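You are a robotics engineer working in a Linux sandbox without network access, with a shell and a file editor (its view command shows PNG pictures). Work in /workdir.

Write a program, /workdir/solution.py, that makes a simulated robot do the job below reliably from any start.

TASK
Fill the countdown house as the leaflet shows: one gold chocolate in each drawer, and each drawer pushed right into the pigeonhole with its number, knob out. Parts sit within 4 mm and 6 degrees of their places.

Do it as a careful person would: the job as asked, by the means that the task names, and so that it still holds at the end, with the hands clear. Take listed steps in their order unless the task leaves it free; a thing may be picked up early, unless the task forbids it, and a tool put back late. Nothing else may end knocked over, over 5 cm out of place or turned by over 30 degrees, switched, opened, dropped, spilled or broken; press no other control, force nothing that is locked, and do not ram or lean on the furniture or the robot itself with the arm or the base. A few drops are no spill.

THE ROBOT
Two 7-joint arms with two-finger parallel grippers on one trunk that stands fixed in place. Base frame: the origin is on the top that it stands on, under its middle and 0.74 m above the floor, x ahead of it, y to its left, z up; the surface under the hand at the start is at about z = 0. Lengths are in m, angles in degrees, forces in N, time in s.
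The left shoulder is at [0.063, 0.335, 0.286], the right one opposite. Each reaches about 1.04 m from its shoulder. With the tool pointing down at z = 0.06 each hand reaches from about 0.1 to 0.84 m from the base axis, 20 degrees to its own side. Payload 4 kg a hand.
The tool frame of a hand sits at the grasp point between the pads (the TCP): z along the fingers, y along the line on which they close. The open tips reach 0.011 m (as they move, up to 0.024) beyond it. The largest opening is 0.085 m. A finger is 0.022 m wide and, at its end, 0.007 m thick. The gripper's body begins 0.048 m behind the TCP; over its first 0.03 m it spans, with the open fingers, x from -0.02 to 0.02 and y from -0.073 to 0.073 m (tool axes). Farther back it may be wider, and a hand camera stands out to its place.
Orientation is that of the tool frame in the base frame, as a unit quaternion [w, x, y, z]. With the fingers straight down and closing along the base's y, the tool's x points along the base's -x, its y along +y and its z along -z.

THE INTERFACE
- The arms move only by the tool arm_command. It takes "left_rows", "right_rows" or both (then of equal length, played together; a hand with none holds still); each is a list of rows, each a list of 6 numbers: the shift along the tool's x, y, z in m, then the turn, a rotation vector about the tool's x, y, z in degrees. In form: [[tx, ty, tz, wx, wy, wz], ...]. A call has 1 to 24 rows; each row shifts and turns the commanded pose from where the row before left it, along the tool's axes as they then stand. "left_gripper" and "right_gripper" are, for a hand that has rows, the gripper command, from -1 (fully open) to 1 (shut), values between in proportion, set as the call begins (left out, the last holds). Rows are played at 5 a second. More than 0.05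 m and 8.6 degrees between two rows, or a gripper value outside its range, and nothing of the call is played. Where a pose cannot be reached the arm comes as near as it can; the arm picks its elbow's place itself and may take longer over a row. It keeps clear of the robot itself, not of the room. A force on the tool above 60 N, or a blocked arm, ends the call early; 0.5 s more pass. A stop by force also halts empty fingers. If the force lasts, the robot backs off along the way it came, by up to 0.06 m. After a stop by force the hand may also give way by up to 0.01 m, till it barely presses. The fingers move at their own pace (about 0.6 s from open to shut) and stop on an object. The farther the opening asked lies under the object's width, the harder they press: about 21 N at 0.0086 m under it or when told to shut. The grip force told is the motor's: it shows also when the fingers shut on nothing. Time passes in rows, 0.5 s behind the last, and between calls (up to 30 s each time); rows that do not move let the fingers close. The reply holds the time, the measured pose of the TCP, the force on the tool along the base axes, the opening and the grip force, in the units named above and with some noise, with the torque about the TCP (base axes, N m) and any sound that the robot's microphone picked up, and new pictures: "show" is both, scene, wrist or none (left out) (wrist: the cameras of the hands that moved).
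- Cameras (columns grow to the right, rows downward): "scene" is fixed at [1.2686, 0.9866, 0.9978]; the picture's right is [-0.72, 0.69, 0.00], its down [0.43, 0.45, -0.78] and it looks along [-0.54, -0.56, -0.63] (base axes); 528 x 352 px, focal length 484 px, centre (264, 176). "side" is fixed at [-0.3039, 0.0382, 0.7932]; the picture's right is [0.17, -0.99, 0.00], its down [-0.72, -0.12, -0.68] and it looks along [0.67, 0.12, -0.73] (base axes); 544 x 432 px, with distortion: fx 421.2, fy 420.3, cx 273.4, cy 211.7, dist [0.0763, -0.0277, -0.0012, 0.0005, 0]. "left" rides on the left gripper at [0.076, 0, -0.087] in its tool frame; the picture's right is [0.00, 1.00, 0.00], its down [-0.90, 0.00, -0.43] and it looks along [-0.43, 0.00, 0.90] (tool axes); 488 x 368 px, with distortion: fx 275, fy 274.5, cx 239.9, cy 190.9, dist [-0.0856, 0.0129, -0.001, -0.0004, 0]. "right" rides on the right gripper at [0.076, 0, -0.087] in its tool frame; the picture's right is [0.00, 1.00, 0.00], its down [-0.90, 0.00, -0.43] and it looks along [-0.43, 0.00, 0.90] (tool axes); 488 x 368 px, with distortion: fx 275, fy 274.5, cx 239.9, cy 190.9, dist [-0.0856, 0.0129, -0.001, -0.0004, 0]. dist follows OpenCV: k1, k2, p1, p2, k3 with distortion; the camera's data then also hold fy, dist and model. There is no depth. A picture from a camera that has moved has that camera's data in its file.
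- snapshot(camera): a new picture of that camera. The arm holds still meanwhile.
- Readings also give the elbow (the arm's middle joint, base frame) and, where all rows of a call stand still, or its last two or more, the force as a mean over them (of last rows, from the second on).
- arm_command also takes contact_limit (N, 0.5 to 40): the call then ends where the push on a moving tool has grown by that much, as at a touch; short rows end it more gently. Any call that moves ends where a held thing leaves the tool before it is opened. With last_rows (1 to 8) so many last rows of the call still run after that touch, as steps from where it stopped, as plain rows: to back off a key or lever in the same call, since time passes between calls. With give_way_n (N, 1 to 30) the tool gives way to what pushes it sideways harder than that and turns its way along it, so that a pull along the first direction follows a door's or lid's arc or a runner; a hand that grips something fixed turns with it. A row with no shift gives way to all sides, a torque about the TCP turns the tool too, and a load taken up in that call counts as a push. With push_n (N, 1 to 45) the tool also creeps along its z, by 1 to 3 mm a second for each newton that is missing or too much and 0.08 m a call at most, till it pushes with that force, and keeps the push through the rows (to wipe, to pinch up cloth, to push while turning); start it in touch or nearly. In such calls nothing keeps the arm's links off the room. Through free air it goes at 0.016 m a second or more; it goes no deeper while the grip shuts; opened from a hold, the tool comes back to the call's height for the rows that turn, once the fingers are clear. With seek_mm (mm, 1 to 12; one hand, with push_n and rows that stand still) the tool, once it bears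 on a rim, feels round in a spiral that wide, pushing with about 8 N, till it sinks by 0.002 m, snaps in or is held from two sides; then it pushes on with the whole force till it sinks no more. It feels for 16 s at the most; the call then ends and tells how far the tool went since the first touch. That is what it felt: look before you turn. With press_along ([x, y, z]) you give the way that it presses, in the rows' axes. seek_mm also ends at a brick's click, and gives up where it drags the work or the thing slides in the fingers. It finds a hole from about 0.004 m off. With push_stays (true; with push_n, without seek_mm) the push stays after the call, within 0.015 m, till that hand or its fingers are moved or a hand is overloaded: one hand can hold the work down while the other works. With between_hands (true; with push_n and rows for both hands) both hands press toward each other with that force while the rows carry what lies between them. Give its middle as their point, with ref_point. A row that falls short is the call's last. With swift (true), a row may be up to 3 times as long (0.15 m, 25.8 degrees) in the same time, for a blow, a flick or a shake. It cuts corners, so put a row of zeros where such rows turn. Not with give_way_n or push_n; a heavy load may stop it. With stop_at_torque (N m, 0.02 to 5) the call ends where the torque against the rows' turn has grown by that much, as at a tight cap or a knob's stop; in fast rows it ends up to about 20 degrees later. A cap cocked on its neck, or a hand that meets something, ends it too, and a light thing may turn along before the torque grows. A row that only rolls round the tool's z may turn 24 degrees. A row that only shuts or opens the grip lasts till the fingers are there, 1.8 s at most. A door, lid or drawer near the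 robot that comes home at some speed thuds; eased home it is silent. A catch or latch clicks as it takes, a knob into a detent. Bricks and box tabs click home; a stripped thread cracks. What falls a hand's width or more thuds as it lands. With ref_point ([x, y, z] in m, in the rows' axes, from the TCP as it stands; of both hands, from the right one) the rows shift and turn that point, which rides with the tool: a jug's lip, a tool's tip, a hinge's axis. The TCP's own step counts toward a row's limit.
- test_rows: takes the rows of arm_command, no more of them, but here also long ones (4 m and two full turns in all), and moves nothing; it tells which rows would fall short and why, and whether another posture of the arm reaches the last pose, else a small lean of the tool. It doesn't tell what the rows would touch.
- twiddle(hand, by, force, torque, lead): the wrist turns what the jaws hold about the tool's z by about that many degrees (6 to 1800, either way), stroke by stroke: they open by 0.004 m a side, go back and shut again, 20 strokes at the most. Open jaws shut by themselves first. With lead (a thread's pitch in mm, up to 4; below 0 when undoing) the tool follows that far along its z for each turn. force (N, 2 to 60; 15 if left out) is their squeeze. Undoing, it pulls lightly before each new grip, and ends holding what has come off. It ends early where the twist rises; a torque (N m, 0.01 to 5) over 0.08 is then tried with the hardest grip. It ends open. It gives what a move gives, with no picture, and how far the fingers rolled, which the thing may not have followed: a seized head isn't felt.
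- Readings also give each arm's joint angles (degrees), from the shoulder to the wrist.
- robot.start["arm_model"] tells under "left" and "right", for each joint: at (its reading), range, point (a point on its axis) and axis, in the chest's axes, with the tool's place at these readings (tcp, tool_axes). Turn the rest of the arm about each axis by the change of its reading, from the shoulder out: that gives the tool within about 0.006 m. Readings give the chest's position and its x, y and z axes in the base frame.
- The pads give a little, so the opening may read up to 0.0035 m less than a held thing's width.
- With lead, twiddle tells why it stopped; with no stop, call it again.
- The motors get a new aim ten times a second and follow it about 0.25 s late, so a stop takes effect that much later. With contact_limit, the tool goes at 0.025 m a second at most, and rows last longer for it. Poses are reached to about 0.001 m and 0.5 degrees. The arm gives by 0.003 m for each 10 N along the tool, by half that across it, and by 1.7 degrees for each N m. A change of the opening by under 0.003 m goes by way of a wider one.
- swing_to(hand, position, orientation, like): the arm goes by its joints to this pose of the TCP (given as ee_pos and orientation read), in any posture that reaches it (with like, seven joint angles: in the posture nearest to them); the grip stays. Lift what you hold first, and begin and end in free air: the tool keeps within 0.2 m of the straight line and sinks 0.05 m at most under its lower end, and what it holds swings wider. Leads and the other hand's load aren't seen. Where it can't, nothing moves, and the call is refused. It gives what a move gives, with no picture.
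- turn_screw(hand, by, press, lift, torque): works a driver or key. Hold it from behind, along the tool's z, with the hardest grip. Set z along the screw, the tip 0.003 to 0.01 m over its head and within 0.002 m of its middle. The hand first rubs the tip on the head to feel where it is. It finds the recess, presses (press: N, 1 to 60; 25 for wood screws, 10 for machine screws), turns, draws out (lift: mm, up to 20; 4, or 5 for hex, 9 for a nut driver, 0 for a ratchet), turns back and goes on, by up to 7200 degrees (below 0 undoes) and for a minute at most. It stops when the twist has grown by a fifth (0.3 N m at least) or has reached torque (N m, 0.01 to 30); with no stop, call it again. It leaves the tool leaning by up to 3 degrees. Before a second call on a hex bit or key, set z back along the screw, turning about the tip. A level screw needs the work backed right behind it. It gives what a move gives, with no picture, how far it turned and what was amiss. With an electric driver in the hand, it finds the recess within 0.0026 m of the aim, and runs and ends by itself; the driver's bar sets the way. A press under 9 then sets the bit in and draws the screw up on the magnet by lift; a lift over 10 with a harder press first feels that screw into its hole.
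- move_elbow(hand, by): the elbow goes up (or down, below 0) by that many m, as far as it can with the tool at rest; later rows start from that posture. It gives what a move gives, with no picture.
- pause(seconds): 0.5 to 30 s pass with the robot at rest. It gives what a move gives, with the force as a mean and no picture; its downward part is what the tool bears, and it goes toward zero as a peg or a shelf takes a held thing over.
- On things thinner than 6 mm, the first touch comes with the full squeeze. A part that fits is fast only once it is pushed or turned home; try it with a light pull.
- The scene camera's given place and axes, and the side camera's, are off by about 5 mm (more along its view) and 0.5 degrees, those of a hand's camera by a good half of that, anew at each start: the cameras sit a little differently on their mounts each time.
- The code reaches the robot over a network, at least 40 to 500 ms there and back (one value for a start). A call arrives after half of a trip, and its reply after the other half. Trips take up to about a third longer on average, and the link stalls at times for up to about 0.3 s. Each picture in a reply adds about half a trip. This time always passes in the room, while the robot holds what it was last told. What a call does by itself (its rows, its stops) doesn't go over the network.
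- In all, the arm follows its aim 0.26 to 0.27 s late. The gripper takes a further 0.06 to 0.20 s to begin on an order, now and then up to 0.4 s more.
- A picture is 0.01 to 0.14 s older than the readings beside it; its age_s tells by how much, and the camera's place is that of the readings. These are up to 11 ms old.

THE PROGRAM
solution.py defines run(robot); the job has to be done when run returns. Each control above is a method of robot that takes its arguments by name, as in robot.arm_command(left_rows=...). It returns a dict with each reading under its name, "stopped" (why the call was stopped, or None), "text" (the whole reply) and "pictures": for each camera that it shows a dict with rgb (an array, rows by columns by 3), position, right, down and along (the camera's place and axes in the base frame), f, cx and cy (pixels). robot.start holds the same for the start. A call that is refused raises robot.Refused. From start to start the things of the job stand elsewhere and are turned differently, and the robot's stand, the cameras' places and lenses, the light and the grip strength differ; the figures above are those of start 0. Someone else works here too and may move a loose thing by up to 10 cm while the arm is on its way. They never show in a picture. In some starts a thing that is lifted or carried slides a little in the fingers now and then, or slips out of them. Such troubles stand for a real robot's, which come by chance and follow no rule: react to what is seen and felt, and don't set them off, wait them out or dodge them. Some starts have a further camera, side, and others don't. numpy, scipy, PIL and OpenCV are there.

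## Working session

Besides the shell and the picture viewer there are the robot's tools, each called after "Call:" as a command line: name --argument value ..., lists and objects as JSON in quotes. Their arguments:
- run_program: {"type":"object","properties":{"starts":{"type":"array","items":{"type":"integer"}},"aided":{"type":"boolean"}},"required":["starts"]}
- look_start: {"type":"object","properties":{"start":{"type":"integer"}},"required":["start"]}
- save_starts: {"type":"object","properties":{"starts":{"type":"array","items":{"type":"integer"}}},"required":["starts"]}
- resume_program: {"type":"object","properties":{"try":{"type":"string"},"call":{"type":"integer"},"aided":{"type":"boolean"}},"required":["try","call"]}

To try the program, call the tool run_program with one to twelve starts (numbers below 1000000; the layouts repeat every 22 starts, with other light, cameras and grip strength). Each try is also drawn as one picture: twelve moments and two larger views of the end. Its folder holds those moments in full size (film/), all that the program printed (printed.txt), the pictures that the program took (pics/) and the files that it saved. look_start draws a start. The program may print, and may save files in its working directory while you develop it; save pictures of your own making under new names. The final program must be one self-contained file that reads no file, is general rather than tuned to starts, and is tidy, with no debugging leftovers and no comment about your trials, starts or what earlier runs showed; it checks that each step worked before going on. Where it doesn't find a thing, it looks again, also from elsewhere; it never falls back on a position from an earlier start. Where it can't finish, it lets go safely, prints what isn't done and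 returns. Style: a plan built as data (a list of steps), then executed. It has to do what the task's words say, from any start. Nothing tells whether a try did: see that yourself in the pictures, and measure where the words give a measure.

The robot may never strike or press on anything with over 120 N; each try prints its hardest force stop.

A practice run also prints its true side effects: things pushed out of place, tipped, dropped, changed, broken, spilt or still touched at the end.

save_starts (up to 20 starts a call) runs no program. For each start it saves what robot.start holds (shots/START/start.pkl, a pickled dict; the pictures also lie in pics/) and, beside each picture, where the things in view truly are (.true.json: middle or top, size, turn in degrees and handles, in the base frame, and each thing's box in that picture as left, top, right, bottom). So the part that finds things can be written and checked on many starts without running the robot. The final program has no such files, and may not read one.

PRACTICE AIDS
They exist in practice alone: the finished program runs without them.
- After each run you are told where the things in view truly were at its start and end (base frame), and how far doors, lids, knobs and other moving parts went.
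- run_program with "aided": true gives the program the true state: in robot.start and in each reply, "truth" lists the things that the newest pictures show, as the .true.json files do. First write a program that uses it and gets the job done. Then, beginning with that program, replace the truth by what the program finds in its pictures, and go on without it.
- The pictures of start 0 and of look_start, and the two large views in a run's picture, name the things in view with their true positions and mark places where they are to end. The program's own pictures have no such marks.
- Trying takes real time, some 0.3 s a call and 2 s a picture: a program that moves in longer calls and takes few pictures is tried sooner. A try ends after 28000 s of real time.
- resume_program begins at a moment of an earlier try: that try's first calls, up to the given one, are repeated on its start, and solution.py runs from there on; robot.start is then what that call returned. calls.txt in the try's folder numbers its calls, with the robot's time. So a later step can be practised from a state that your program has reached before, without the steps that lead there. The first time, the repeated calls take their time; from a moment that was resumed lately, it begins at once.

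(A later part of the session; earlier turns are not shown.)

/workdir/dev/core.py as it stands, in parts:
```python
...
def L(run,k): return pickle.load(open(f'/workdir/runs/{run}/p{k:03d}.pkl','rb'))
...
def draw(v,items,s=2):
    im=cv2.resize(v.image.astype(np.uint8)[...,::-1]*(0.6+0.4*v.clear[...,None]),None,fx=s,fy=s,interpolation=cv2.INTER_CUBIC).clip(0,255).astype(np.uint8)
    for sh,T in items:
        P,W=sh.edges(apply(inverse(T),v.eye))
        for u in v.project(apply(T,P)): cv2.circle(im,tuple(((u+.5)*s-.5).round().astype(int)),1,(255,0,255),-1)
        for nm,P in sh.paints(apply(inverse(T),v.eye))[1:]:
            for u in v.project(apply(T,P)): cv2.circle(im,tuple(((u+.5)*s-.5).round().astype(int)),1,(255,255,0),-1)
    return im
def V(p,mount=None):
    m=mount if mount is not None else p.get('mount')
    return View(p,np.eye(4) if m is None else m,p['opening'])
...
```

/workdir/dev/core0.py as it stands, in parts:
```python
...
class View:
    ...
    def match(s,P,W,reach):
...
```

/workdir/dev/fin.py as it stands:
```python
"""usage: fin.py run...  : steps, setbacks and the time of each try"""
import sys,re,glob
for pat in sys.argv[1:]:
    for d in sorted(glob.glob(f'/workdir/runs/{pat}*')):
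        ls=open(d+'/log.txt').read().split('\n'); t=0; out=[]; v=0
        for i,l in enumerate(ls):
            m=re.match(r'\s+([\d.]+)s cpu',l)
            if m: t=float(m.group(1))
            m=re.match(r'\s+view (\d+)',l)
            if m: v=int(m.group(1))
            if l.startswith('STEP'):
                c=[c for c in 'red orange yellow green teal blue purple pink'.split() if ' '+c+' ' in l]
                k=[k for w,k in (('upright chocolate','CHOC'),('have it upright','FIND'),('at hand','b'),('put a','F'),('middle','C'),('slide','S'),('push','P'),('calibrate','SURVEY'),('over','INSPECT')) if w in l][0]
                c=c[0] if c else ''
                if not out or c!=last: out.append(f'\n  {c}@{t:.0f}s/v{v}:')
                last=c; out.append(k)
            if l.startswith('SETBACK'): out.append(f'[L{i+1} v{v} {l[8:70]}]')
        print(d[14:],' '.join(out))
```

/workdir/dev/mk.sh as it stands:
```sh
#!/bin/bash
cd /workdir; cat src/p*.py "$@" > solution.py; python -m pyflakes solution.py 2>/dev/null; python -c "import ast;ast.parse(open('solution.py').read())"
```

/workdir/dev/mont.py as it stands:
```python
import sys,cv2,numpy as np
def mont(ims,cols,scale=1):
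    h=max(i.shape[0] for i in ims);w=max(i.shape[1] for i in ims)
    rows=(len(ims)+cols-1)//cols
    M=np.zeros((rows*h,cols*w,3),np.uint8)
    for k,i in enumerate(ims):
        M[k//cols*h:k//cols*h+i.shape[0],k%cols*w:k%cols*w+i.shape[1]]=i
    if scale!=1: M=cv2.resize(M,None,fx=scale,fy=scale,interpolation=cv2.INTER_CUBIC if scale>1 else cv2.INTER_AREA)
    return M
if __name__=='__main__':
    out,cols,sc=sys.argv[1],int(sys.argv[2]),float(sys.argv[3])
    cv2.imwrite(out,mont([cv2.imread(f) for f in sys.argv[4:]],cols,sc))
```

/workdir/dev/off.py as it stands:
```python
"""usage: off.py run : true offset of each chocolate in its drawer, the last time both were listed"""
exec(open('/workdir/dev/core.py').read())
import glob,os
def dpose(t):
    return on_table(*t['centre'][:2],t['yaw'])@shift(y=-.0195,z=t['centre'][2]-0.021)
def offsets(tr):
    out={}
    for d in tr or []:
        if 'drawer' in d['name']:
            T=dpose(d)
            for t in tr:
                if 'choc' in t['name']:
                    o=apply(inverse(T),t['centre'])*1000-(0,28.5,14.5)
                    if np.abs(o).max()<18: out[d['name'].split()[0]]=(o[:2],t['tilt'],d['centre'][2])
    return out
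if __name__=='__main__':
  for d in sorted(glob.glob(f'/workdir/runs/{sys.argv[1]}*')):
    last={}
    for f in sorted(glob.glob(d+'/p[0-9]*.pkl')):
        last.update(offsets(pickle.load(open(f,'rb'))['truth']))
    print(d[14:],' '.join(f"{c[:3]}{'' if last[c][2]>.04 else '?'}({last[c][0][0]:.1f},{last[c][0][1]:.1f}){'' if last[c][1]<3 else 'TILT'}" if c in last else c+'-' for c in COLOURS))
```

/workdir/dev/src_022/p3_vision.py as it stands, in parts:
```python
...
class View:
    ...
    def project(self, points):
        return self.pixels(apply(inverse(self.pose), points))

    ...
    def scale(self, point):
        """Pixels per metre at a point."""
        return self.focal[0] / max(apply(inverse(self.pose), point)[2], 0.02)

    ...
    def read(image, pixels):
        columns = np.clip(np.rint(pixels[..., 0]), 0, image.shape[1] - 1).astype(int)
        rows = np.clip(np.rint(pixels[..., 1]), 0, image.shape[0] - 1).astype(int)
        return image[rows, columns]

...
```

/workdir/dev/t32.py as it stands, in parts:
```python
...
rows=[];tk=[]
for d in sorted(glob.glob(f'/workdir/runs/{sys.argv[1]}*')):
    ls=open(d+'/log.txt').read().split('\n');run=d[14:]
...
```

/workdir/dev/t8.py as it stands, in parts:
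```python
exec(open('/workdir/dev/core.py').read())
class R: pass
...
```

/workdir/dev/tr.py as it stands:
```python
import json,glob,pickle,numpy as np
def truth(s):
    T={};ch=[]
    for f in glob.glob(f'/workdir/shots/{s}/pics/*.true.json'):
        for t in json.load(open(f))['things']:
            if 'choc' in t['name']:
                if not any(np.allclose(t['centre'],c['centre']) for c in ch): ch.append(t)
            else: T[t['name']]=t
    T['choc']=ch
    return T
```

View /workdir/runs/023_start101/film.png

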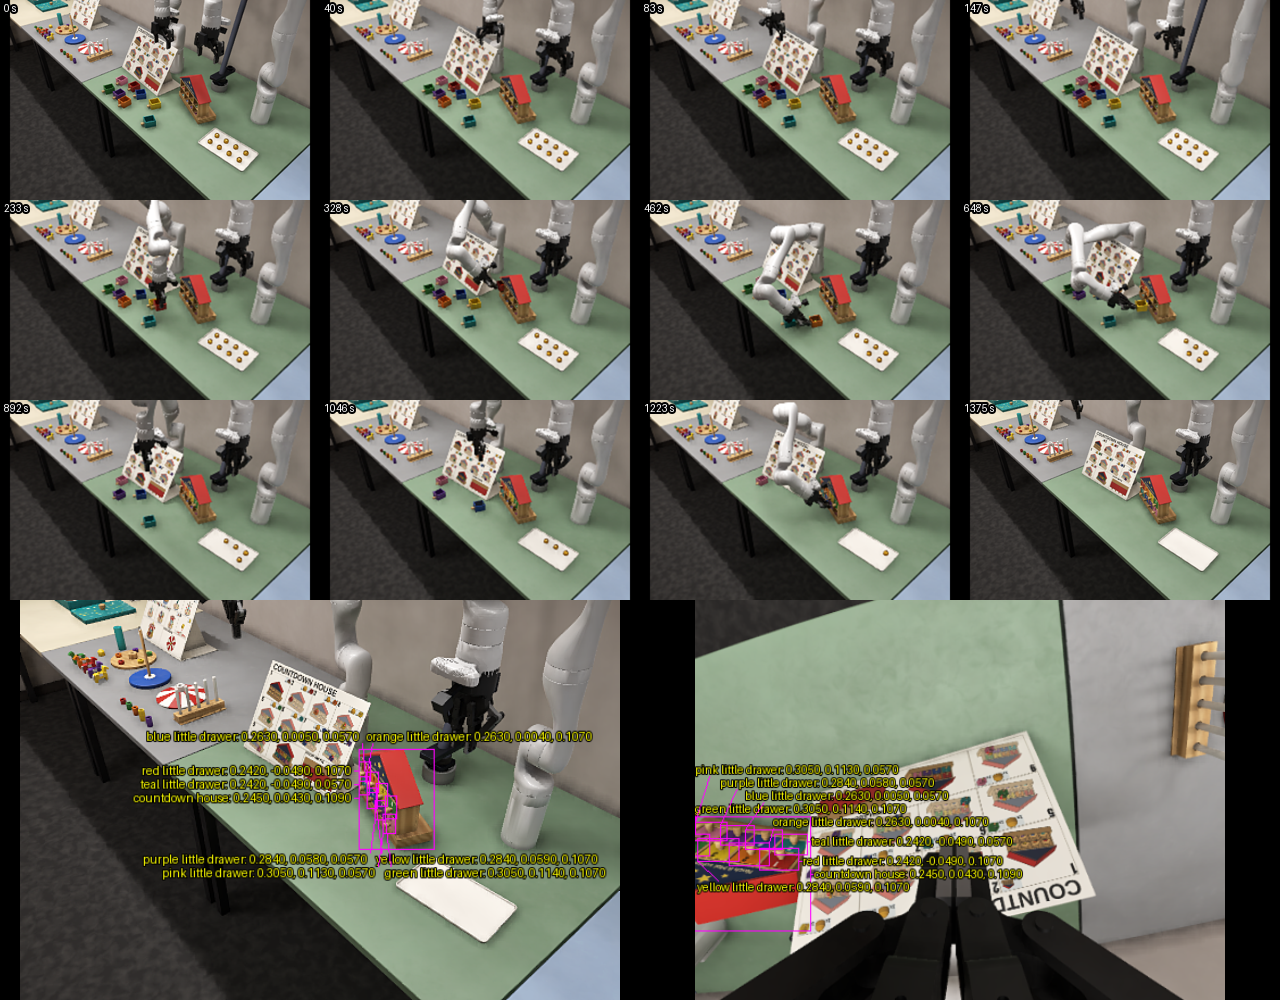

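```bash
cd /workdir; sed -i 's/python -m pyflakes solution.py 2>\/dev\/null; //' dev/mk.sh; dev/mk.sh dev/debug.py; cp -r src dev/src_023; du -sh runs
```

```text
2.7G	runs
```

Call:
run_program --starts '[101,102,103,104]' --aided true

```text
start 101: the program ran to its end; ended at 1353 s after 509 calls; force stops 0; side effects: none; picture: runs/024_start101/film.png
truly, at the start (base frame, m): countdown house middle [0.244, 0.042, 0.109], turned 69.0 degrees; red little drawer middle [0.414, -0.332, 0.021], turned 88.0 degrees; gold chocolate middle [0.391, 0.278, 0.015], turned 95.0 degrees; orange little drawer middle [0.545, -0.241, 0.021], turned 95.0 degrees; gold chocolate middle [0.386, 0.332, 0.015], turned 135.0 degrees; yellow little drawer middle [0.424, -0.12, 0.021], turned 70.0 degrees; gold chocolate middle [0.381, 0.385, 0.015], turned 175.0 degrees; green little drawer middle [0.545, -0.412, 0.021], turned 75.0 degrees; gold chocolate middle [0.376, 0.439, 0.015], turned -145.0 degrees; teal little drawer middle [0.539, -0.022, 0.021], turned 67.0 degrees; gold chocolate middle [0.335, 0.273, 0.015], turned -105.0 degrees; blue little drawer middle [0.431, -0.244, 0.021], turned 63.0 degrees; gold chocolate middle [0.33, 0.326, 0.015], turned -65.0 degrees; purple little drawer middle [0.529, -0.322, 0.021], turned 92.0 degrees; gold chocolate middle [0.325, 0.38, 0.015], turned -25.0 degrees; pink little drawer middle [0.435, -0.437, 0.021], turned 96.0 degrees
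truly, at the end (base frame, m): countdown house middle [0.244, 0.042, 0.109], turned 69.0 degrees; red little drawer middle [0.242, -0.05, 0.107], turned 69.0 degrees; gold chocolate middle [0.234, -0.048, 0.101], turned 95.0 degrees; orange little drawer middle [0.263, 0.004, 0.107], turned 69.0 degrees; gold chocolate middle [0.256, 0.009, 0.101], turned 132.0 degrees; yellow little drawer middle [0.284, 0.057, 0.107], turned 69.0 degrees; gold chocolate middle [0.275, 0.062, 0.101], turned 176.0 degrees; green little drawer middle [0.305, 0.111, 0.107], turned 69.0 degrees; gold chocolate middle [0.297, 0.114, 0.101], turned -145.0 degrees; teal little drawer middle [0.242, -0.05, 0.057], turned 69.0 degrees; gold chocolate middle [0.276, 0.062, 0.051], turned -65.0 degrees; blue little drawer middle [0.263, 0.004, 0.057], turned 68.0 degrees; gold chocolate middle [0.256, 0.009, 0.051], turned -65.0 degrees; purple little drawer middle [0.284, 0.057, 0.057], turned 68.0 degrees; gold chocolate middle [0.234, -0.046, 0.051], turned -27.0 degrees; pink little drawer middle [0.305, 0.112, 0.057], turned 69.0 degrees
Setback in the step to have the yellow drawer at hand: the grip on yellow failed
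Setback in the step to slide the pink drawer into its pigeonhole: pink has slid in the fingers

start 102: the program ran to its end; ended at 1742 s after 645 calls; force stops 0; side effects: none; picture: runs/024_start102/film.png
truly, at the start (base frame, m): countdown house middle [0.251, -0.123, 0.109], turned 124.0 degrees; red little drawer middle [0.599, -0.31, 0.021], turned 138.0 degrees; gold chocolate middle [0.284, 0.137, 0.015], turned 138.0 degrees; orange little drawer middle [0.614, -0.159, 0.021], turned 148.0 degrees; gold chocolate middle [0.244, 0.174, 0.015], turned 178.0 degrees; yellow little drawer middle [0.469, -0.042, 0.021], turned 165.0 degrees; gold chocolate middle [0.204, 0.21, 0.015], turned -142.0 degrees; green little drawer middle [0.742, -0.261, 0.021], turned 140.0 degrees; gold chocolate middle [0.164, 0.246, 0.015], turned -102.0 degrees; teal little drawer middle [0.585, -0.077, 0.021], turned 134.0 degrees; gold chocolate middle [0.247, 0.096, 0.015], turned -62.0 degrees; blue little drawer middle [0.475, -0.283, 0.021], turned 154.0 degrees; gold chocolate middle [0.207, 0.132, 0.015], turned -22.0 degrees; purple little drawer middle [0.664, -0.232, 0.021], turned 133.0 degrees; gold chocolate middle [0.167, 0.168, 0.015], turned 18.0 degrees; pink little drawer middle [0.688, -0.37, 0.021], turned 169.0 degrees
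truly, at the end (base frame, m): countdown house middle [0.251, -0.123, 0.109], turned 124.0 degrees; red little drawer middle [0.325, -0.178, 0.107], turned 124.0 degrees; gold chocolate middle [0.285, -0.135, 0.101], turned 136.0 degrees; orange little drawer middle [0.292, -0.129, 0.107], turned 123.0 degrees; gold chocolate middle [0.219, -0.037, 0.101], turned 180.0 degrees; yellow little drawer middle [0.261, -0.083, 0.107], turned 124.0 degrees; gold chocolate middle [0.317, -0.183, 0.051], turned -155.0 degrees; green little drawer middle [0.228, -0.034, 0.107], turned 124.0 degrees; gold chocolate middle [0.221, -0.039, 0.051], turned -102.0 degrees; teal little drawer middle [0.325, -0.178, 0.057], turned 124.0 degrees; gold chocolate middle [0.316, -0.181, 0.101], turned -64.0 degrees; blue little drawer middle [0.293, -0.13, 0.057], turned 124.0 degrees; gold chocolate middle [0.255, -0.089, 0.101], turned 14.0 degrees; purple little drawer middle [0.26, -0.082, 0.057], turned 123.0 degrees; gold chocolate middle [0.287, -0.137, 0.051], turned -46.0 degrees; pink little drawer middle [0.228, -0.034, 0.057], turned 124.0 degrees
Setback in the step to push the yellow drawer right in: the yellow drawer still stands out
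Setback in the step to slide the blue drawer into its pigeonhole: blue has slid in the fingers
Setback in the step to slide the blue drawer into its pigeonhole: the chocolate has slid in the blue drawer
Setback in the step to slide the blue drawer into its pigeonhole: the chocolate has slid in the blue drawer
Setback in the step to slide the blue drawer into its pigeonhole: the chocolate has slid in the blue drawer
Setback in the step to put a chocolate into the purple drawer: stopped in row 1 (right hand): the held thing left the tool
Not done: have the chocolate in the middle of the purple drawer

start 103: the program ran to its end; ended at 1417 s after 500 calls; force stops 0; side effects: none; picture: runs/024_start103/film.png
truly, at the start (base frame, m): countdown house middle [0.212, -0.129, 0.109], turned 152.0 degrees; red little drawer middle [0.591, -0.312, 0.021], turned 127.0 degrees; gold chocolate middle [0.321, 0.062, 0.015], turned 127.0 degrees; orange little drawer middle [0.63, -0.142, 0.021], turned 123.0 degrees; gold chocolate middle [0.289, 0.105, 0.015], turned 167.0 degrees; yellow little drawer middle [0.459, -0.164, 0.021], turned 111.0 degrees; gold chocolate middle [0.257, 0.148, 0.015], turned -153.0 degrees; green little drawer middle [0.717, -0.409, 0.021], turned 123.0 degrees; gold chocolate middle [0.224, 0.192, 0.015], turned -113.0 degrees; teal little drawer middle [0.489, -0.005, 0.021], turned 109.0 degrees; gold chocolate middle [0.276, 0.028, 0.015], turned -73.0 degrees; blue little drawer middle [0.496, -0.262, 0.021], turned 111.0 degrees; gold chocolate middle [0.244, 0.072, 0.015], turned -33.0 degrees; purple little drawer middle [0.679, -0.232, 0.021], turned 150.0 degrees; gold chocolate middle [0.212, 0.115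, 0.015], turned 7.0 degrees; pink little drawer middle [0.65, -0.361, 0.021], turned 139.0 degrees
truly, at the end (base frame, m): countdown house middle [0.212, -0.129, 0.109], turned 152.0 degrees; red little drawer middle [0.304, -0.142, 0.107], turned 152.0 degrees; gold chocolate middle [0.3, -0.15, 0.101], turned 127.0 degrees; orange little drawer middle [0.252, -0.115, 0.107], turned 152.0 degrees; gold chocolate middle [0.195, -0.095, 0.101], turned 164.0 degrees; yellow little drawer middle [0.201, -0.088, 0.107], turned 152.0 degrees; gold chocolate middle [0.301, -0.152, 0.051], turned 173.0 degrees; green little drawer middle [0.15, -0.061, 0.107], turned 152.0 degrees; gold chocolate middle [0.196, -0.096, 0.051], turned -121.0 degrees; teal little drawer middle [0.303, -0.142, 0.057], turned 152.0 degrees; gold chocolate middle [0.248, -0.122, 0.101], turned -73.0 degrees; blue little drawer middle [0.252, -0.115, 0.057], turned 152.0 degrees; gold chocolate middle [0.145, -0.069, 0.101], turned -36.0 degrees; purple little drawer middle [0.201, -0.088, 0.057], turned 152.0 degrees; gold chocolate middle [0.247, -0.122, 0.051], turned 6.0 degrees; pink little drawer middle [0.15, -0.06, 0.057], turned 152.0 degrees
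Setback in the step to slide the teal drawer into its pigeonhole: the chocolate has slid in the teal drawer
Setback in the step to slide the teal drawer into its pigeonhole: the chocolate has slid in the teal drawer
Setback in the step to put a chocolate into the purple drawer: the grip on chocolate 7 failed

start 104: the program ran to its end; ended at 1395 s after 509 calls; force stops 0; side effects: none; picture: runs/024_start104/film.png
truly, at the start (base frame, m): countdown house middle [0.363, 0.083, 0.109], turned -173.0 degrees; red little drawer middle [0.731, 0.127, 0.021], turned 164.0 degrees; gold chocolate middle [0.132, 0.195, 0.015], turned 176.0 degrees; orange little drawer middle [0.624, 0.322, 0.021], turned 179.0 degrees; gold chocolate middle [0.078, 0.199, 0.015], turned -144.0 degrees; yellow little drawer middle [0.446, 0.306, 0.021], turned -156.0 degrees; gold chocolate middle [0.024, 0.204, 0.015], turned -104.0 degrees; green little drawer middle [0.825, 0.354, 0.021], turned 161.0 degrees; gold chocolate middle [-0.029, 0.208, 0.015], turned -64.0 degrees; teal little drawer middle [0.549, 0.238, 0.021], turned 170.0 degrees; gold chocolate middle [0.128, 0.14, 0.015], turned -24.0 degrees; blue little drawer middle [0.639, 0.15, 0.021], turned -170.0 degrees; gold chocolate middle [0.074, 0.144, 0.015], turned 16.0 degrees; purple little drawer middle [0.753, 0.237, 0.021], turned -179.0 degrees; gold chocolate middle [0.02, 0.148, 0.015], turned 56.0 degrees; pink little drawer middle [0.848, 0.199, 0.021], turned -155.0 degrees
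truly, at the end (base frame, m): countdown house middle [0.363, 0.083, 0.109], turned -173.0 degrees; red little drawer middle [0.446, 0.124, 0.107], turned -173.0 degrees; gold chocolate middle [0.446, 0.114, 0.101], turned 177.0 degrees; orange little drawer middle [0.389, 0.117, 0.107], turned -173.0 degrees; gold chocolate middle [0.334, 0.102, 0.101], turned -162.0 degrees; yellow little drawer middle [0.332, 0.11, 0.107], turned -173.0 degrees; gold chocolate middle [0.276, 0.094, 0.101], turned -110.0 degrees; green little drawer middle [0.273, 0.103, 0.107], turned -173.0 degrees; gold chocolate middle [0.447, 0.115, 0.051], turned -64.0 degrees; teal little drawer middle [0.446, 0.124, 0.057], turned -174.0 degrees; gold chocolate middle [0.389, 0.106, 0.101], turned -20.0 degrees; blue little drawer middle [0.389, 0.117, 0.057], turned -173.0 degrees; gold chocolate middle [0.275, 0.094, 0.051], turned -58.0 degrees; purple little drawer middle [0.33, 0.11, 0.057], turned -173.0 degrees; gold chocolate middle [0.331, 0.102, 0.051], turned 95.0 degrees; pink little drawer middle [0.273, 0.103, 0.057], turned -173.0 degrees
```

```bash
cd /workdir; export OMP_NUM_THREADS=1; python dev/fin.py 024 | cut -c1-420; python dev/off.py 024; grep -n "pinch\|centred\|^filled\|^release" runs/024_start102/log.txt | tail -32
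```

```text
024_start101 
  @0s/v0: SURVEY 
  red@189s/v12: b b F S P 
  orange@343s/v25: b b F S P 
  yellow@474s/v37: b [L282 v38 the grip on yellow failed] b b F S P 
  green@658s/v51: b b F S P 
  teal@794s/v63: b b F S 
  blue@925s/v73: b b F S 
  purple@1052s/v83: b b F S 
  pink@1172s/v93: b b F S [L832 v102 pink has slid in the fingers] b S P 
  @1333s/v110: INSPECT
024_start102 
  @0s/v0: SURVEY 
  red@189s/v12: b b F S P 
  orange@345s/v26: b b F S 
  yellow@486s/v36: b b F C C S P [L404 v52 the yellow drawer still stands out] P 
  green@697s/v55: b b F S 
  teal@835s/v65: b F S P 
  blue@942s/v74: b b F S [L660 v82 blue has slid in the fingers] b S [L685 v86 the chocolate has slid in the blue drawer] b C C C S [L741 v94 the chocolate has slid in the blue drawer] b C C C S [L810 v103 the chocolate has slid in the blue drawer] b C S P 
  purple@1365s/v112: b b F [L920 v117 stopped in row 1 (right hand): the held thing left the tool] b C C C C C C C C S 
  pink@1589s/v137: b b F S 
  @1720s/v147: INSPECT
024_start103 
  @0s/v0: SURVEY 
  red@198s/v12: b b F S 
  orange@335s/v22: b b F S 
  yellow@469s/v32: b b F S 
  green@603s/v42: b b F S P 
  teal@740s/v55: b b F S [L497 v63 the chocolate has slid in the teal drawer] b C S [L528 v68 the chocolate has slid in the teal drawer] b C S 
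  blue@987s/v76: b b F S 
  purple@1111s/v86: b b F [L708 v90 the grip on chocolate 7 failed] b F S 
  pink@1260s/v98: b b F S 
  @1397s/v108: INSPECT
024_start104 
  @0s/v0: SURVEY 
  red@207s/v12: b b F S 
  orange@332s/v22: b b F C S 
  yellow@477s/v34: b F S 
  green@566s/v41: b b b F S P 
  teal@776s/v57: b b F S 
  blue@904s/v67: b b F S P 
  purple@1036s/v79: b b F S P 
  pink@1174s/v92: b b b F S P 
  @1364s/v107: INSPECT
024_start101 red(-1.0,-0.8) ora(2.2,-0.7) yel(1.4,1.2) gre(-0.1,-0.5) tea(0.9,-0.1) blu(2.0,-0.6) pur(1.6,0.3) pink-
024_start102 red(2.5,0.1) ora(-1.2,0.1) yel(-1.6,-0.7) gre(2.5,0.1) tea(0.3,0.4) blu(-2.4,-0.1) purple- pin(-0.2,-0.4)
024_start103 red(-0.2,-0.1) ora(0.2,-0.9) yel(2.0,-0.0) gre(0.7,0.4) tea(-2.9,0.8) blu(1.1,-0.5) pur(0.7,0.4) pink-
024_start104 red(1.2,0.9) ora(1.3,1.9) yel(-1.0,-0.8) gre(-1.9,0.3) tea(-0.1,0.1) blue- pur(-0.0,-0.9) pin(-0.9,0.2)
321:pinch 0.06113420931502106 18.0 [-3.  -0.5  0. ]
329:centred 3.630383796020823 [-3.  2.  0.]
340:pinch 1.6611342093150183 18.0 [-3.5  2.   0. ]
348:centred 4.0 [-2.  -0.5  0. ]
466:release [   1.2    0.1    7.1    0.     0.1 -123.4]
474:filled [2. 0. 0.]
533:release [  -0.6    0.7    6.9    0.1    0.  -134.4]
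541:filled [-1. -0. -0.]
638:release [  0.7   0.    7.7   0.2  -0.  166.9]
646:filled [ 1. -0.  0.]
714:pinch -0.27317351030881065 7.399999999999993 [-5.  12.5  0. ]
722:centred 4.0 [2. 2. 0.]
768:pinch 0.6137978064979233 17.200000000000003 [-1.5  3.   0. ]
776:centred 0.4222912370669971 [ 1.  -3.5  0. ]
787:pinch -0.2156393269899179 16.19999999999999 [ 1. -3.  0.]
795:centred 0.4222912370669565 [-0.  0.  0.]
943:pinch 5.640524096682011 18.0 [-10.   0.  -0.]
947:centred 4.0 [-10.   0.  -0.]
958:pinch 5.9405240966820125 18.0 [-10.   0.  -0.]
962:centred 4.0 [-8.  0. -0.]
973:pinch 4.140524096682009 18.0 [-8.5 -0.5 -0. ]
981:centred 4.0 [-5. -4. -0.]
992:pinch 6.306387945851796 15.199999999999932 [-5.5 -4.  -0. ]
996:centred 4.0 [-5.5 -4.  -0. ]
1007:pinch 6.206387945851856 15.200000000000044 [-5.5 -4.  -0. ]
1011:centred 4.0 [-5.3 -4.3 -0. ]
1022:pinch 6.137242920028776 14.533333333333339 [-5.3 -4.3 -0. ]
1026:centred 4.0 [-5. -4. -0.]
1037:pinch 6.706387945851801 15.199999999999932 [-5.3 -4.3 -0. ]
1041:centred 4.0 [-5.  -4.5 -0. ]
1121:release [   0.3    1.     7.1    0.3   -0.2 -124.6]
1129:filled [-0.  0.  0.]
```

```bash
cd /workdir; export OMP_NUM_THREADS=1; sed -n 900,950p runs/024_start102/log.txt | cut -c1-220; cat dev/cv.py dev/t28.py; python dev/t28.py 024_start102 purple 115 136 | cut -c1-150; python dev/cv.py 6 024_102:117:purple 024_102:118:purple 024_102:119:purple 024_102:120:purple 024_102:124:purple 024_102:128:purple
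```

```text
          err [ 0.3 -0.4  0.6  0.   0.   0. ] 
  view 115 right
STEP have the purple drawer at hand
STEP put a chocolate into the purple drawer
    1402.2s cpu 72 right 9 [403.1 -23.2 340.2] [  85.   42.   91.   77.  -42.  101. -150.]  open 57.9 0N [-0.1, -0.3, -0.8]  
          err [ 0.  -1.5 -0.2 -0.   0.1  0. ] 
    1410.2s cpu 72 right 9 [124.2 202.3  98.3] [  84.   42.    2.   84.   -2.   53. -138.]  open 39.9 0N [0.2, 0.6, 0.4]  
          err [ 0.6  1.  -1.3  0.3 -0.  -0.2] 
  view 116 right
    1414.8s cpu 73 right 4 [125.7 202.5  35.4] [  84.   48.    2.   87.   -3.   45. -137.]  open 39.9 0N [0.4, 0.7, 0.2]  
          err [ 0.2  0.4 -0.4 -0.3 -0.2  0.3] 4
    1417.0s cpu 73 right 2 [125.7 202.6  35.6] [  84.   48.    2.   87.   -3.   45. -137.]  open 22.2 8N [0.7, 0.4, 0.2]  
    1421.8s cpu 73 right 19 [371.5  26.   83.1] [  49.   38.    0.   99.    0.   44. -105.]  open 22.2 8N [-0.7, 1.0, 0.1]  
          err [-1.5 -2.3  1.9 -0.1  0.6 -0.2] 
  view 117 right
held [-1.3 -0.1 -0.5  0.   0.  -0. ] 1.0 0.4444444444444444 0.7
    1424.4s cpu 73 right 4 [402.5 -22.6  84. ] [ 41.  36.  -0. 101.  -0.  43. -98.]  open 19.0 0N [0.1, -0.1, -1.1]  
          err [ 0.1  0.9  1.  -0.1 -0.4  0.1] 
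    1425.5s cpu 73 right 3 [402.5 -22.6  83.9] [ 41.  36.  -0. 101.  -0.  43. -98.]  open 19.0 0N [-0.3, -0.7, 0.3] stopped in row 1 (right hand): the held thing left the tool; the commanded pose is now the 
          err [ 0.1  0.9 -3.9 -0.1 -0.4  0.1] 
SETBACK stopped in row 1 (right hand): the held thing left the tool
    1428.6s cpu 73 right 10 [403.6 -23.3 341.4] [ 42.  20.   1.  75.  -0.  85. -98.]  open 19.0 0N [0.6, 0.6, -0.1]  
          err [-0.7 -0.2 -1.4  0.1  0.1 -0. ] 
    1436.9s cpu 73 right 6 [359.2 -62.7 230.1] [ 52.  10.  12. 113.  -3.  46.   4.]  open 19.0 0N [-0.4, -0.2, 0.1]  
          err [ 0.5  0.9 -0.5  0.  -0.2  0. ] 
  view 118 right
STEP have the purple drawer at hand
STEP have the chocolate in the middle of the purple drawer
    1440.7s cpu 74 right 7 [ 313.3 -105.1  338.1] [52.  4. 12. 97. -1. 79.  1.]  open 19.0 0N [0.6, 0.0, -0.2]  
          err [ 1.   0.7  1.9 -0.   0.1 -0. ] 
    1449.0s cpu 74 right 9 [436.7 -73.7  88. ] [ 34.  35.   0. 102.   0.  43.  89.]  open 17.9 0N [-0.2, -0.1, -0.7]  
          err [ 0.3 -0.3 -2.4  0.1 -0.1 -0.1] 
  view 119 right
STEP have the chocolate in the middle of the purple drawer
    1451.4s cpu 74 right 3 [437.8 -75.   84.7] [ 34.  36.  -0. 102.   0.  42.  89.]  open 17.9 0N [0.2, -0.6, -0.8]  
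          err [-0.2  0.3  0.9  0.1 -0.1 -0. ] 
  view 120 right
    1453.9s cpu 74 right 4 [407.7 -28.7  85.6] [ 41.  36.   1. 102.  -1.  42.  84.]  open 17.9 0N [-0.6, -0.7, -0.1]  
          err [ 0.2  0.7 -0.  -0.1  0.3 -0.1] 
    1455.5s cpu 74 right 3 [406.9 -30.4  68.5] [ 42.  38.   1. 102.  -1.  40.  84.]  open 17.9 0N [0.4, 1.2, -0.7]  
          err [-0.8 -0.9  0.1  0.1 -0.1 -0.1] 
    1458.7s cpu 74 right 15 [407.4 -28.9  49.2] [ 41.  40.   1. 103.  -1.  37.  84.]  open 17.9 0N [-0.2, -0.3, 0.1] stopped in row 11 (right hand): the force on the tool changed by as much as was asked; the 
          err [ 0.2  0.3 -6.6  0.1 -0.1 -0.1] 2
pinch 5.640524096682011 18.0 [-10.   0.  -0.]
    1461.7s cpu 74 right 10 [436.2 -74.4  85.3] [ 34.  35.  -0. 103.   0.  42.  89.]  open 17.9 0N [0.4, 0.0, 0.0]  
          err [ 1.2 -0.7  0.3 -0.3  0.   0.1] 
  view 121 right
centred 4.0 [-10.   0.  -0.]
STEP have the chocolate in the middle of the purple drawer
    1464.1s cpu 74 right 3 [437.3 -75.4  86.2] [ 34.  35.  -0. 102.   0.  42.  90.]  open 17.9 0N [0.1, 0.4, -1.0]  
          err [-0.5  0.1 -0.6 -0.2 -0.1 -0.2] 
"""usage: cv.py cols run:k:colour ... : crops of a drawer with the found contents (magenta) and the truth (cyan)"""
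exec(open('/workdir/dev/off.py').read().split("if __name__")[0])
ims=[]
for a in sys.argv[2:]:
    r,k,c=a.split(':');n,s=r.split('_');p=L(f'{n}_start{s}',int(k));v=V(p)
    T=p['world']['poses'].get(c)
    if T is None: T=[tpose(t) for t in p['truth'] if t['name'].startswith(c+' ')][0]
    f=find_again(v,c,T);T=f.pose;ct=Contents(v,T)
    o=offsets(p['truth']).get(c)
    print(a,'support %.2f'%f.support,'est',(ct.pose-CHOCOLATE_PLACE)[:2,3]*1000,'true',o and o[0],'glint %.2f outline %.2f share %.2f doubt %.2f'%(ct.glint,ct.outline,ct.share,ct.doubt*1000),ct.full)
    S=4;im=draw(v,[(DRAWER,T),(CHOCOLATE,T@ct.pose)],S)
    u=(v.project(apply(T,(0,.028,.02)))*S).astype(int);h=220
    im=cv2.copyMakeBorder(im,h,h,h,h,cv2.BORDER_CONSTANT);im=im[u[1]:u[1]+2*h,u[0]:u[0]+2*h].copy()
    im=(255*(im/255)**.7).astype(np.uint8)
    cv2.putText(im,a,(8,24),0,0.7,(0,255,255),2);ims.append(im)
n=int(sys.argv[1]);ims+=[ims[0]*0]*(-len(ims)%n)
cv2.imwrite('/workdir/dev/a.png',np.vstack([np.hstack(ims[i:i+n]) for i in range(0,len(ims),n)]))
exec(open('/workdir/dev/off.py').read().split("if __name__")[0])
np.set_printoptions(precision=1)
run,c,a,b=sys.argv[1:5]
for k in range(int(a),int(b)):
    p=L(run,k);o=offsets(p['truth']).get(c);d=[t for t in p['truth'] if t['name'].startswith(c+' ')]
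    print(k,o and (o[0],o[1]),d and (d[0]['centre'],d[0]['yaw'],d[0]['tilt']))
115 None ([0.41, -0.016, 0.021], 124.0, 0)
116 None ([0.41, -0.016, 0.021], 124.0, 0)
117 None ([0.41, -0.016, 0.021], 124.0, 0)
118 None ([0.41, -0.016, 0.021], 124.0, 0)
119 None ([0.41, -0.016, 0.021], 124.0, 0)
120 None ([0.41, -0.016, 0.021], 124.0, 0)
121 None ([0.41, -0.016, 0.021], 124.0, 0)
122 None ([0.41, -0.016, 0.021], 124.0, 0)
123 None ([0.41, -0.016, 0.021], 124.0, 0)
124 None ([0.41, -0.016, 0.021], 124.0, 0)
125 None ([0.41, -0.017, 0.021], 124.0, 0)
126 None ([0.41, -0.017, 0.021], 124.0, 0)
127 None ([0.41, -0.017, 0.021], 124.0, 0)
128 None ([0.41, -0.017, 0.021], 124.0, 0)
129 None ([0.41, -0.017, 0.021], 124.0, 0)
130 None ([0.41, -0.017, 0.021], 124.0, 0)
131 None ([0.41, -0.017, 0.021], 124.0, 0)
132 None ([0.41, -0.017, 0.021], 124.0, 0)
133 None ([0.41, -0.017, 0.021], 124.0, 0)
134 None ([0.41, -0.017, 0.021], 124.0, 0)
135 None ([0.315, -0.045, 0.057], 124.0, 1)
024_102:117:purple support 0.96 est [-4.5  3.5] true None glint 0.36 outline 0.10 share 1.00 doubt 0.77 False
024_102:118:purple support 1.00 est [-8.  -0.5] true None glint 1.09 outline 0.54 share 1.00 doubt 1.18 True
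024_102:119:purple support 0.91 est [-10.   -0.5] true None glint 1.40 outline 0.38 share 1.00 doubt 0.70 True
024_102:120:purple support 0.94 est [-10.   0.] true None glint 1.38 outline 0.38 share 1.00 doubt 0.68 True
024_102:124:purple support 0.97 est [-8.5 -0.5] true None glint 1.28 outline 0.48 share 1.00 doubt 0.69 True
024_102:128:purple support 0.99 est [-5.5 -4. ] true None glint 1.10 outline 0.55 share 1.00 doubt 0.74 True
```

View /workdir/dev/a.png

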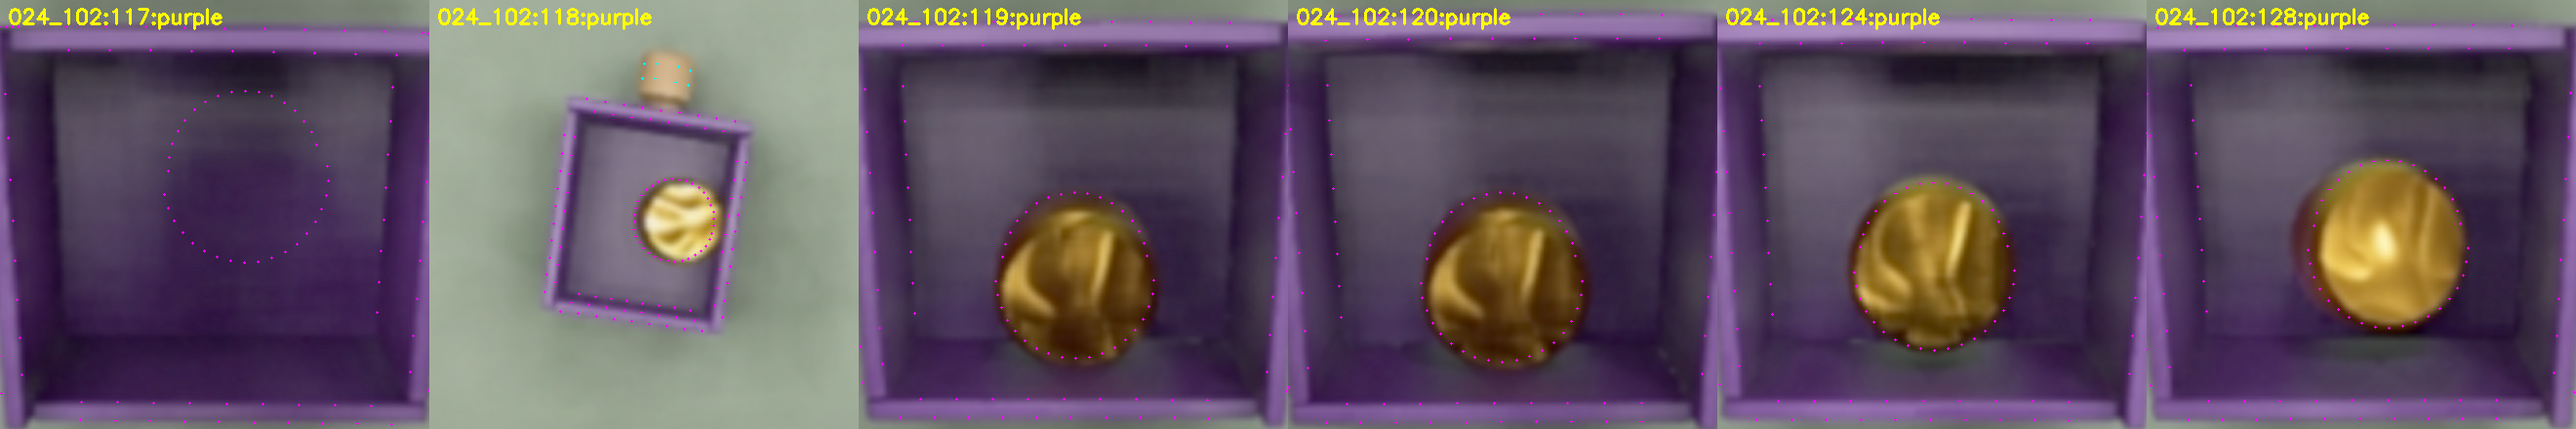

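```bash
cd /workdir; export OMP_NUM_THREADS=1; cat > dev/t31.py <<'EOF'
"""what lay how after each drop"""
exec(open('/workdir/dev/core.py').read())
import re,os
for d in sorted(_g.glob(f'/workdir/runs/{sys.argv[1]}*')):
    run=d[14:];ls=open(d+'/log.txt').read().split('\n');step='';seen=set()
    for i,l in enumerate(ls):
        if l.startswith('STEP'): step=l.split()[1]
        if l.startswith('DROP'):
            v=[int(m.group(1)) for x in ls[i:i+60] if (m:=re.match(r'\s+view (\d+)',x))][0]
            p=L(run,v);name=l.split()[1]
            odd=[(t['name'].split()[0],[round(c*1000) for c in t['centre']],t['tilt']) for t in p['truth'] if t['tilt']>3 or ('drawer' in t['name'] and 0.023<t['centre'][2] and abs(t['centre'][2]-0.057)>0.003 and t['centre'][2]<0.1)]
            odd=[o for o in odd if str(o) not in seen];seen|={str(o) for o in odd}
            print(run[9:],'v',v,step,name,l[l.index('['):].split()[-1],odd or '')
EOF
python dev/t31.py 022; python - <<'EOF'
import pickle
p=pickle.load(open('/workdir/runs/024_start102/p119.pkl','rb'))
print(len(p['truth']),[t['name'] for t in p['truth']]);print(p['truth'][1])
EOF
```

```text
12 v 14 have red 96.4] [('red', [550, -185, 46], 40)]
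12 v 80 have teal 60.1] 
12 v 96 put chocolate 55.2] 
12 v 98 put chocolate 85.6] 
12 v 104 slide teal 49.4] 
12 v 121 put chocolate 89.4] [('gold', [413, 54, 15], 141)]
12 v 132 have purple 95.1] 
12 v 134 have purple 60.3] 
12 v 136 have purple 57.3] 
14 v 20 slide red 95.2] 
14 v 28 slide red 51.3] 
14 v 43 slide orange 85.2] [('gold', [363, 49, 16], 93)]
14 v 76 have green 96.7] [('gold', [284, -139, 102], 92), ('green', [678, -222, 63], 7)]
14 v 86 have teal 59.3] 
14 v 129 have pink 77.9] 
14 v 158 put chocolate 86.5] 
14 v 160 put chocolate 50.5] 
14 v 165 slide pink 47.8] 
15 v 14 have red 99.1] 
15 v 16 have red 97.4] [('red', [502, -132, 35], 51)]
15 v 40 have yellow 92.5] [('red', [551, -145, 25], 90)]
15 v 47 put chocolate 54.5] 
15 v 49 put chocolate 91.5] 
15 v 51 put chocolate 92.4] [('gold', [349, 78, 18], 22)]
15 v 73 slide green 52.9] [('gold', [211, -19, 18], 14), ('green', [215, -7, 27], 14)]
15 v 84 have teal 58.8] 
15 v 89 slide teal 49.1] 
17 v 14 have red ] 
17 v 16 have red 97.2] 
17 v 29 have orange 56.1] 
17 v 66 have teal 75.2] 
17 v 84 put chocolate 73.7] 
17 v 96 put chocolate 54.9] 
17 v 98 put chocolate 90.4] 
17 v 100 put chocolate 87.5] 
18 v 14 have red 77.4] 
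18 v 16 have red 96.4] 
18 v 24 slide red 85.5] [('red', [382, -169, 38], 90), ('gold', [372, -181, 14], 126)]
18 v 36 have orange 78.2] 
18 v 40 have orange 59.4] 
18 v 52 put chocolate 52.6] 
18 v 86 put chocolate ] [('gold', [348, 49, 16], 92)]
18 v 90 put chocolate 54.2] 
20 v 14 have red ] 
20 v 22 slide red 48.9] 
20 v 40 have orange 57.3] [('orange', [428, 68, 26], 13)]
20 v 85 slide orange ] [('orange', [405, 48, 26], 14), ('gold', [418, 39, 18], 14)]
20 v 118 slide yellow 48.6] [('yellow', [153, 85, 26], 13)]
20 v 161 put chocolate 52.9] [('yellow', [154, 92, 26], 13)]
20 v 175 slide green 53.2] 
20 v 198 put chocolate 85.3] [('gold', [469, 175, -728], 93)]
20 v 258 have purple 97.5] [('purple', [129, 133, 29], 13)]
16 ['countdown house', 'red little drawer', 'gold chocolate', 'orange little drawer', 'gold chocolate', 'yellow little drawer', 'gold chocolate', 'green little drawer', 'gold chocolate', 'teal little drawer', 'gold chocolate', 'blue little drawer', 'gold chocolate', 'purple little drawer', 'gold chocolate', 'pink little drawer']
{'name': 'red little drawer', 'centre': [0.325, -0.178, 0.107], 'size': [0.05, 0.075, 0.042], 'yaw': 124.0, 'tilt': 0, 'foot_top_z': [0.086, 0.128]}
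```

```bash
cd /workdir; export OMP_NUM_THREADS=1; cat dev/sh2.py; cat > dev/cr.py <<'EOF'
"""usage: cr.py cols run:k:name ... : crops round a thing's true place"""
exec(open('/workdir/dev/core.py').read())
ims=[]
for a in sys.argv[2:]:
    r,k,c=a.split(':');n,s=r.split('_');p=L(f'{n}_start{s}',int(k));v=V(p)
    t=max([t for t in p['truth'] if t['name'].startswith(c+' ')],key=lambda t:t['tilt'])
    S=min(4,2600/v.scale(t['centre']));im=draw(v,[],S)
    u=(v.project(np.array(t['centre']))*S).astype(int);h=160
    im=cv2.copyMakeBorder(im,h,h,h,h,cv2.BORDER_CONSTANT);im=im[u[1]:u[1]+2*h,u[0]:u[0]+2*h].copy()
    im=(255*(im/255)**.8).astype(np.uint8)
    cv2.putText(im,a+' %d'%t['tilt'],(8,20),0,0.55,(0,255,255),2);ims.append(im)
n=int(sys.argv[1]);ims+=[ims[0]*0]*(-len(ims)%n)
cv2.imwrite('/workdir/dev/a.png',np.vstack([np.hstack(ims[i:i+n]) for i in range(0,len(ims),n)]))
EOF
python dev/cr.py 5 022_12:14:red 022_14:76:green 022_15:16:red 022_15:40:red 022_15:73:green 022_18:24:red 022_20:40:orange 022_20:85:orange 022_20:118:yellow 022_20:258:purple 022_12:121:gold 022_14:43:gold 022_15:51:gold 022_18:86:gold 022_18:24:gold
```

```text
# sh2.py cols scale run:k ... : raw pictures, with the true things printed
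exec(open('/workdir/dev/core.py').read())
ims=[]
for a in sys.argv[3:]:
    run,k=a.split(':');run=run.replace('_','_start');p=L(run,int(k));im=np.asarray(p['rgb'])[...,::-1].copy();cv2.putText(im,a,(6,18),0,0.55,(0,255,255),1);ims.append(im)
cv2.imwrite('/workdir/dev/a.png',mont(ims,int(sys.argv[1]),float(sys.argv[2])))Traceback (most recent call last):
  File "/workdir/dev/cr.py", line 11, in <module>
    cv2.putText(im,a+' %d'%t['tilt'],(8,20),0,0.55,(0,255,255),2);ims.append(im)
    ~~~~~~~~~~~^^^^^^^^^^^^^^^^^^^^^^^^^^^^^^^^^^^^^^^^^^^^^^^^^^
cv2.error: OpenCV(4.12.0) :-1: error: (-5:Bad argument) in function 'putText'
> Overload resolution failed:
>  - Layout of the output array img is incompatible with cv::Mat
>  - Expected Ptr<cv::UMat> for argument 'img'
```

View /workdir/dev/a.png

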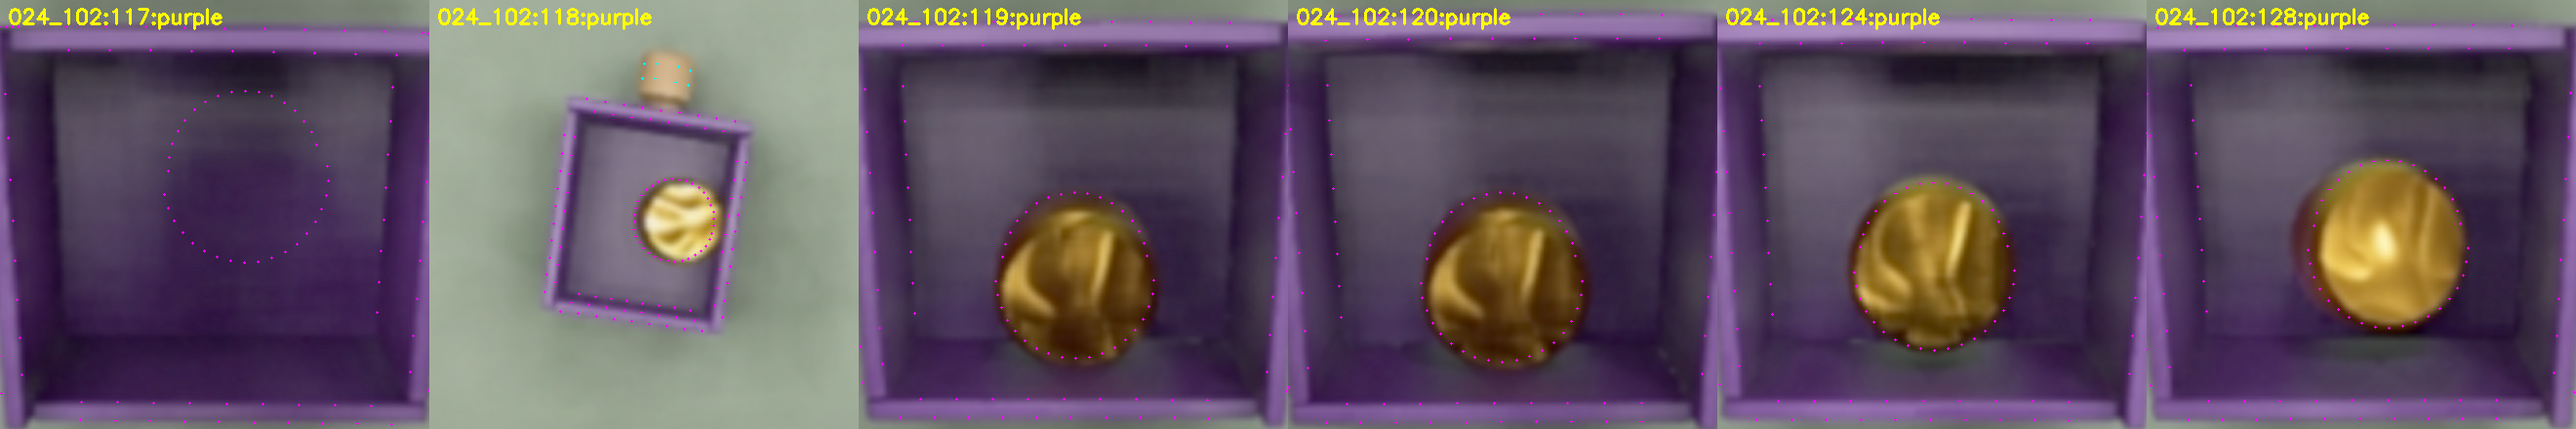

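```bash
cd /workdir; export OMP_NUM_THREADS=1; sed -i 's/im=(255\*(im\/255)\*\*.8).astype(np.uint8)/im=np.ascontiguousarray((255*(im\/255)**.8).astype(np.uint8)) if im.shape[:2]==(2*h,2*h) else np.zeros((2*h,2*h,3),np.uint8)/' dev/cr.py
python dev/cr.py 5 022_12:14:red 022_14:76:green 022_15:16:red 022_15:40:red 022_15:73:green 022_18:24:red 022_20:40:orange 022_20:85:orange 022_20:118:yellow 022_20:258:purple 022_12:121:gold 022_14:43:gold 022_15:51:gold 022_18:86:gold 022_18:24:gold && echo ok
```

```text
ok
```

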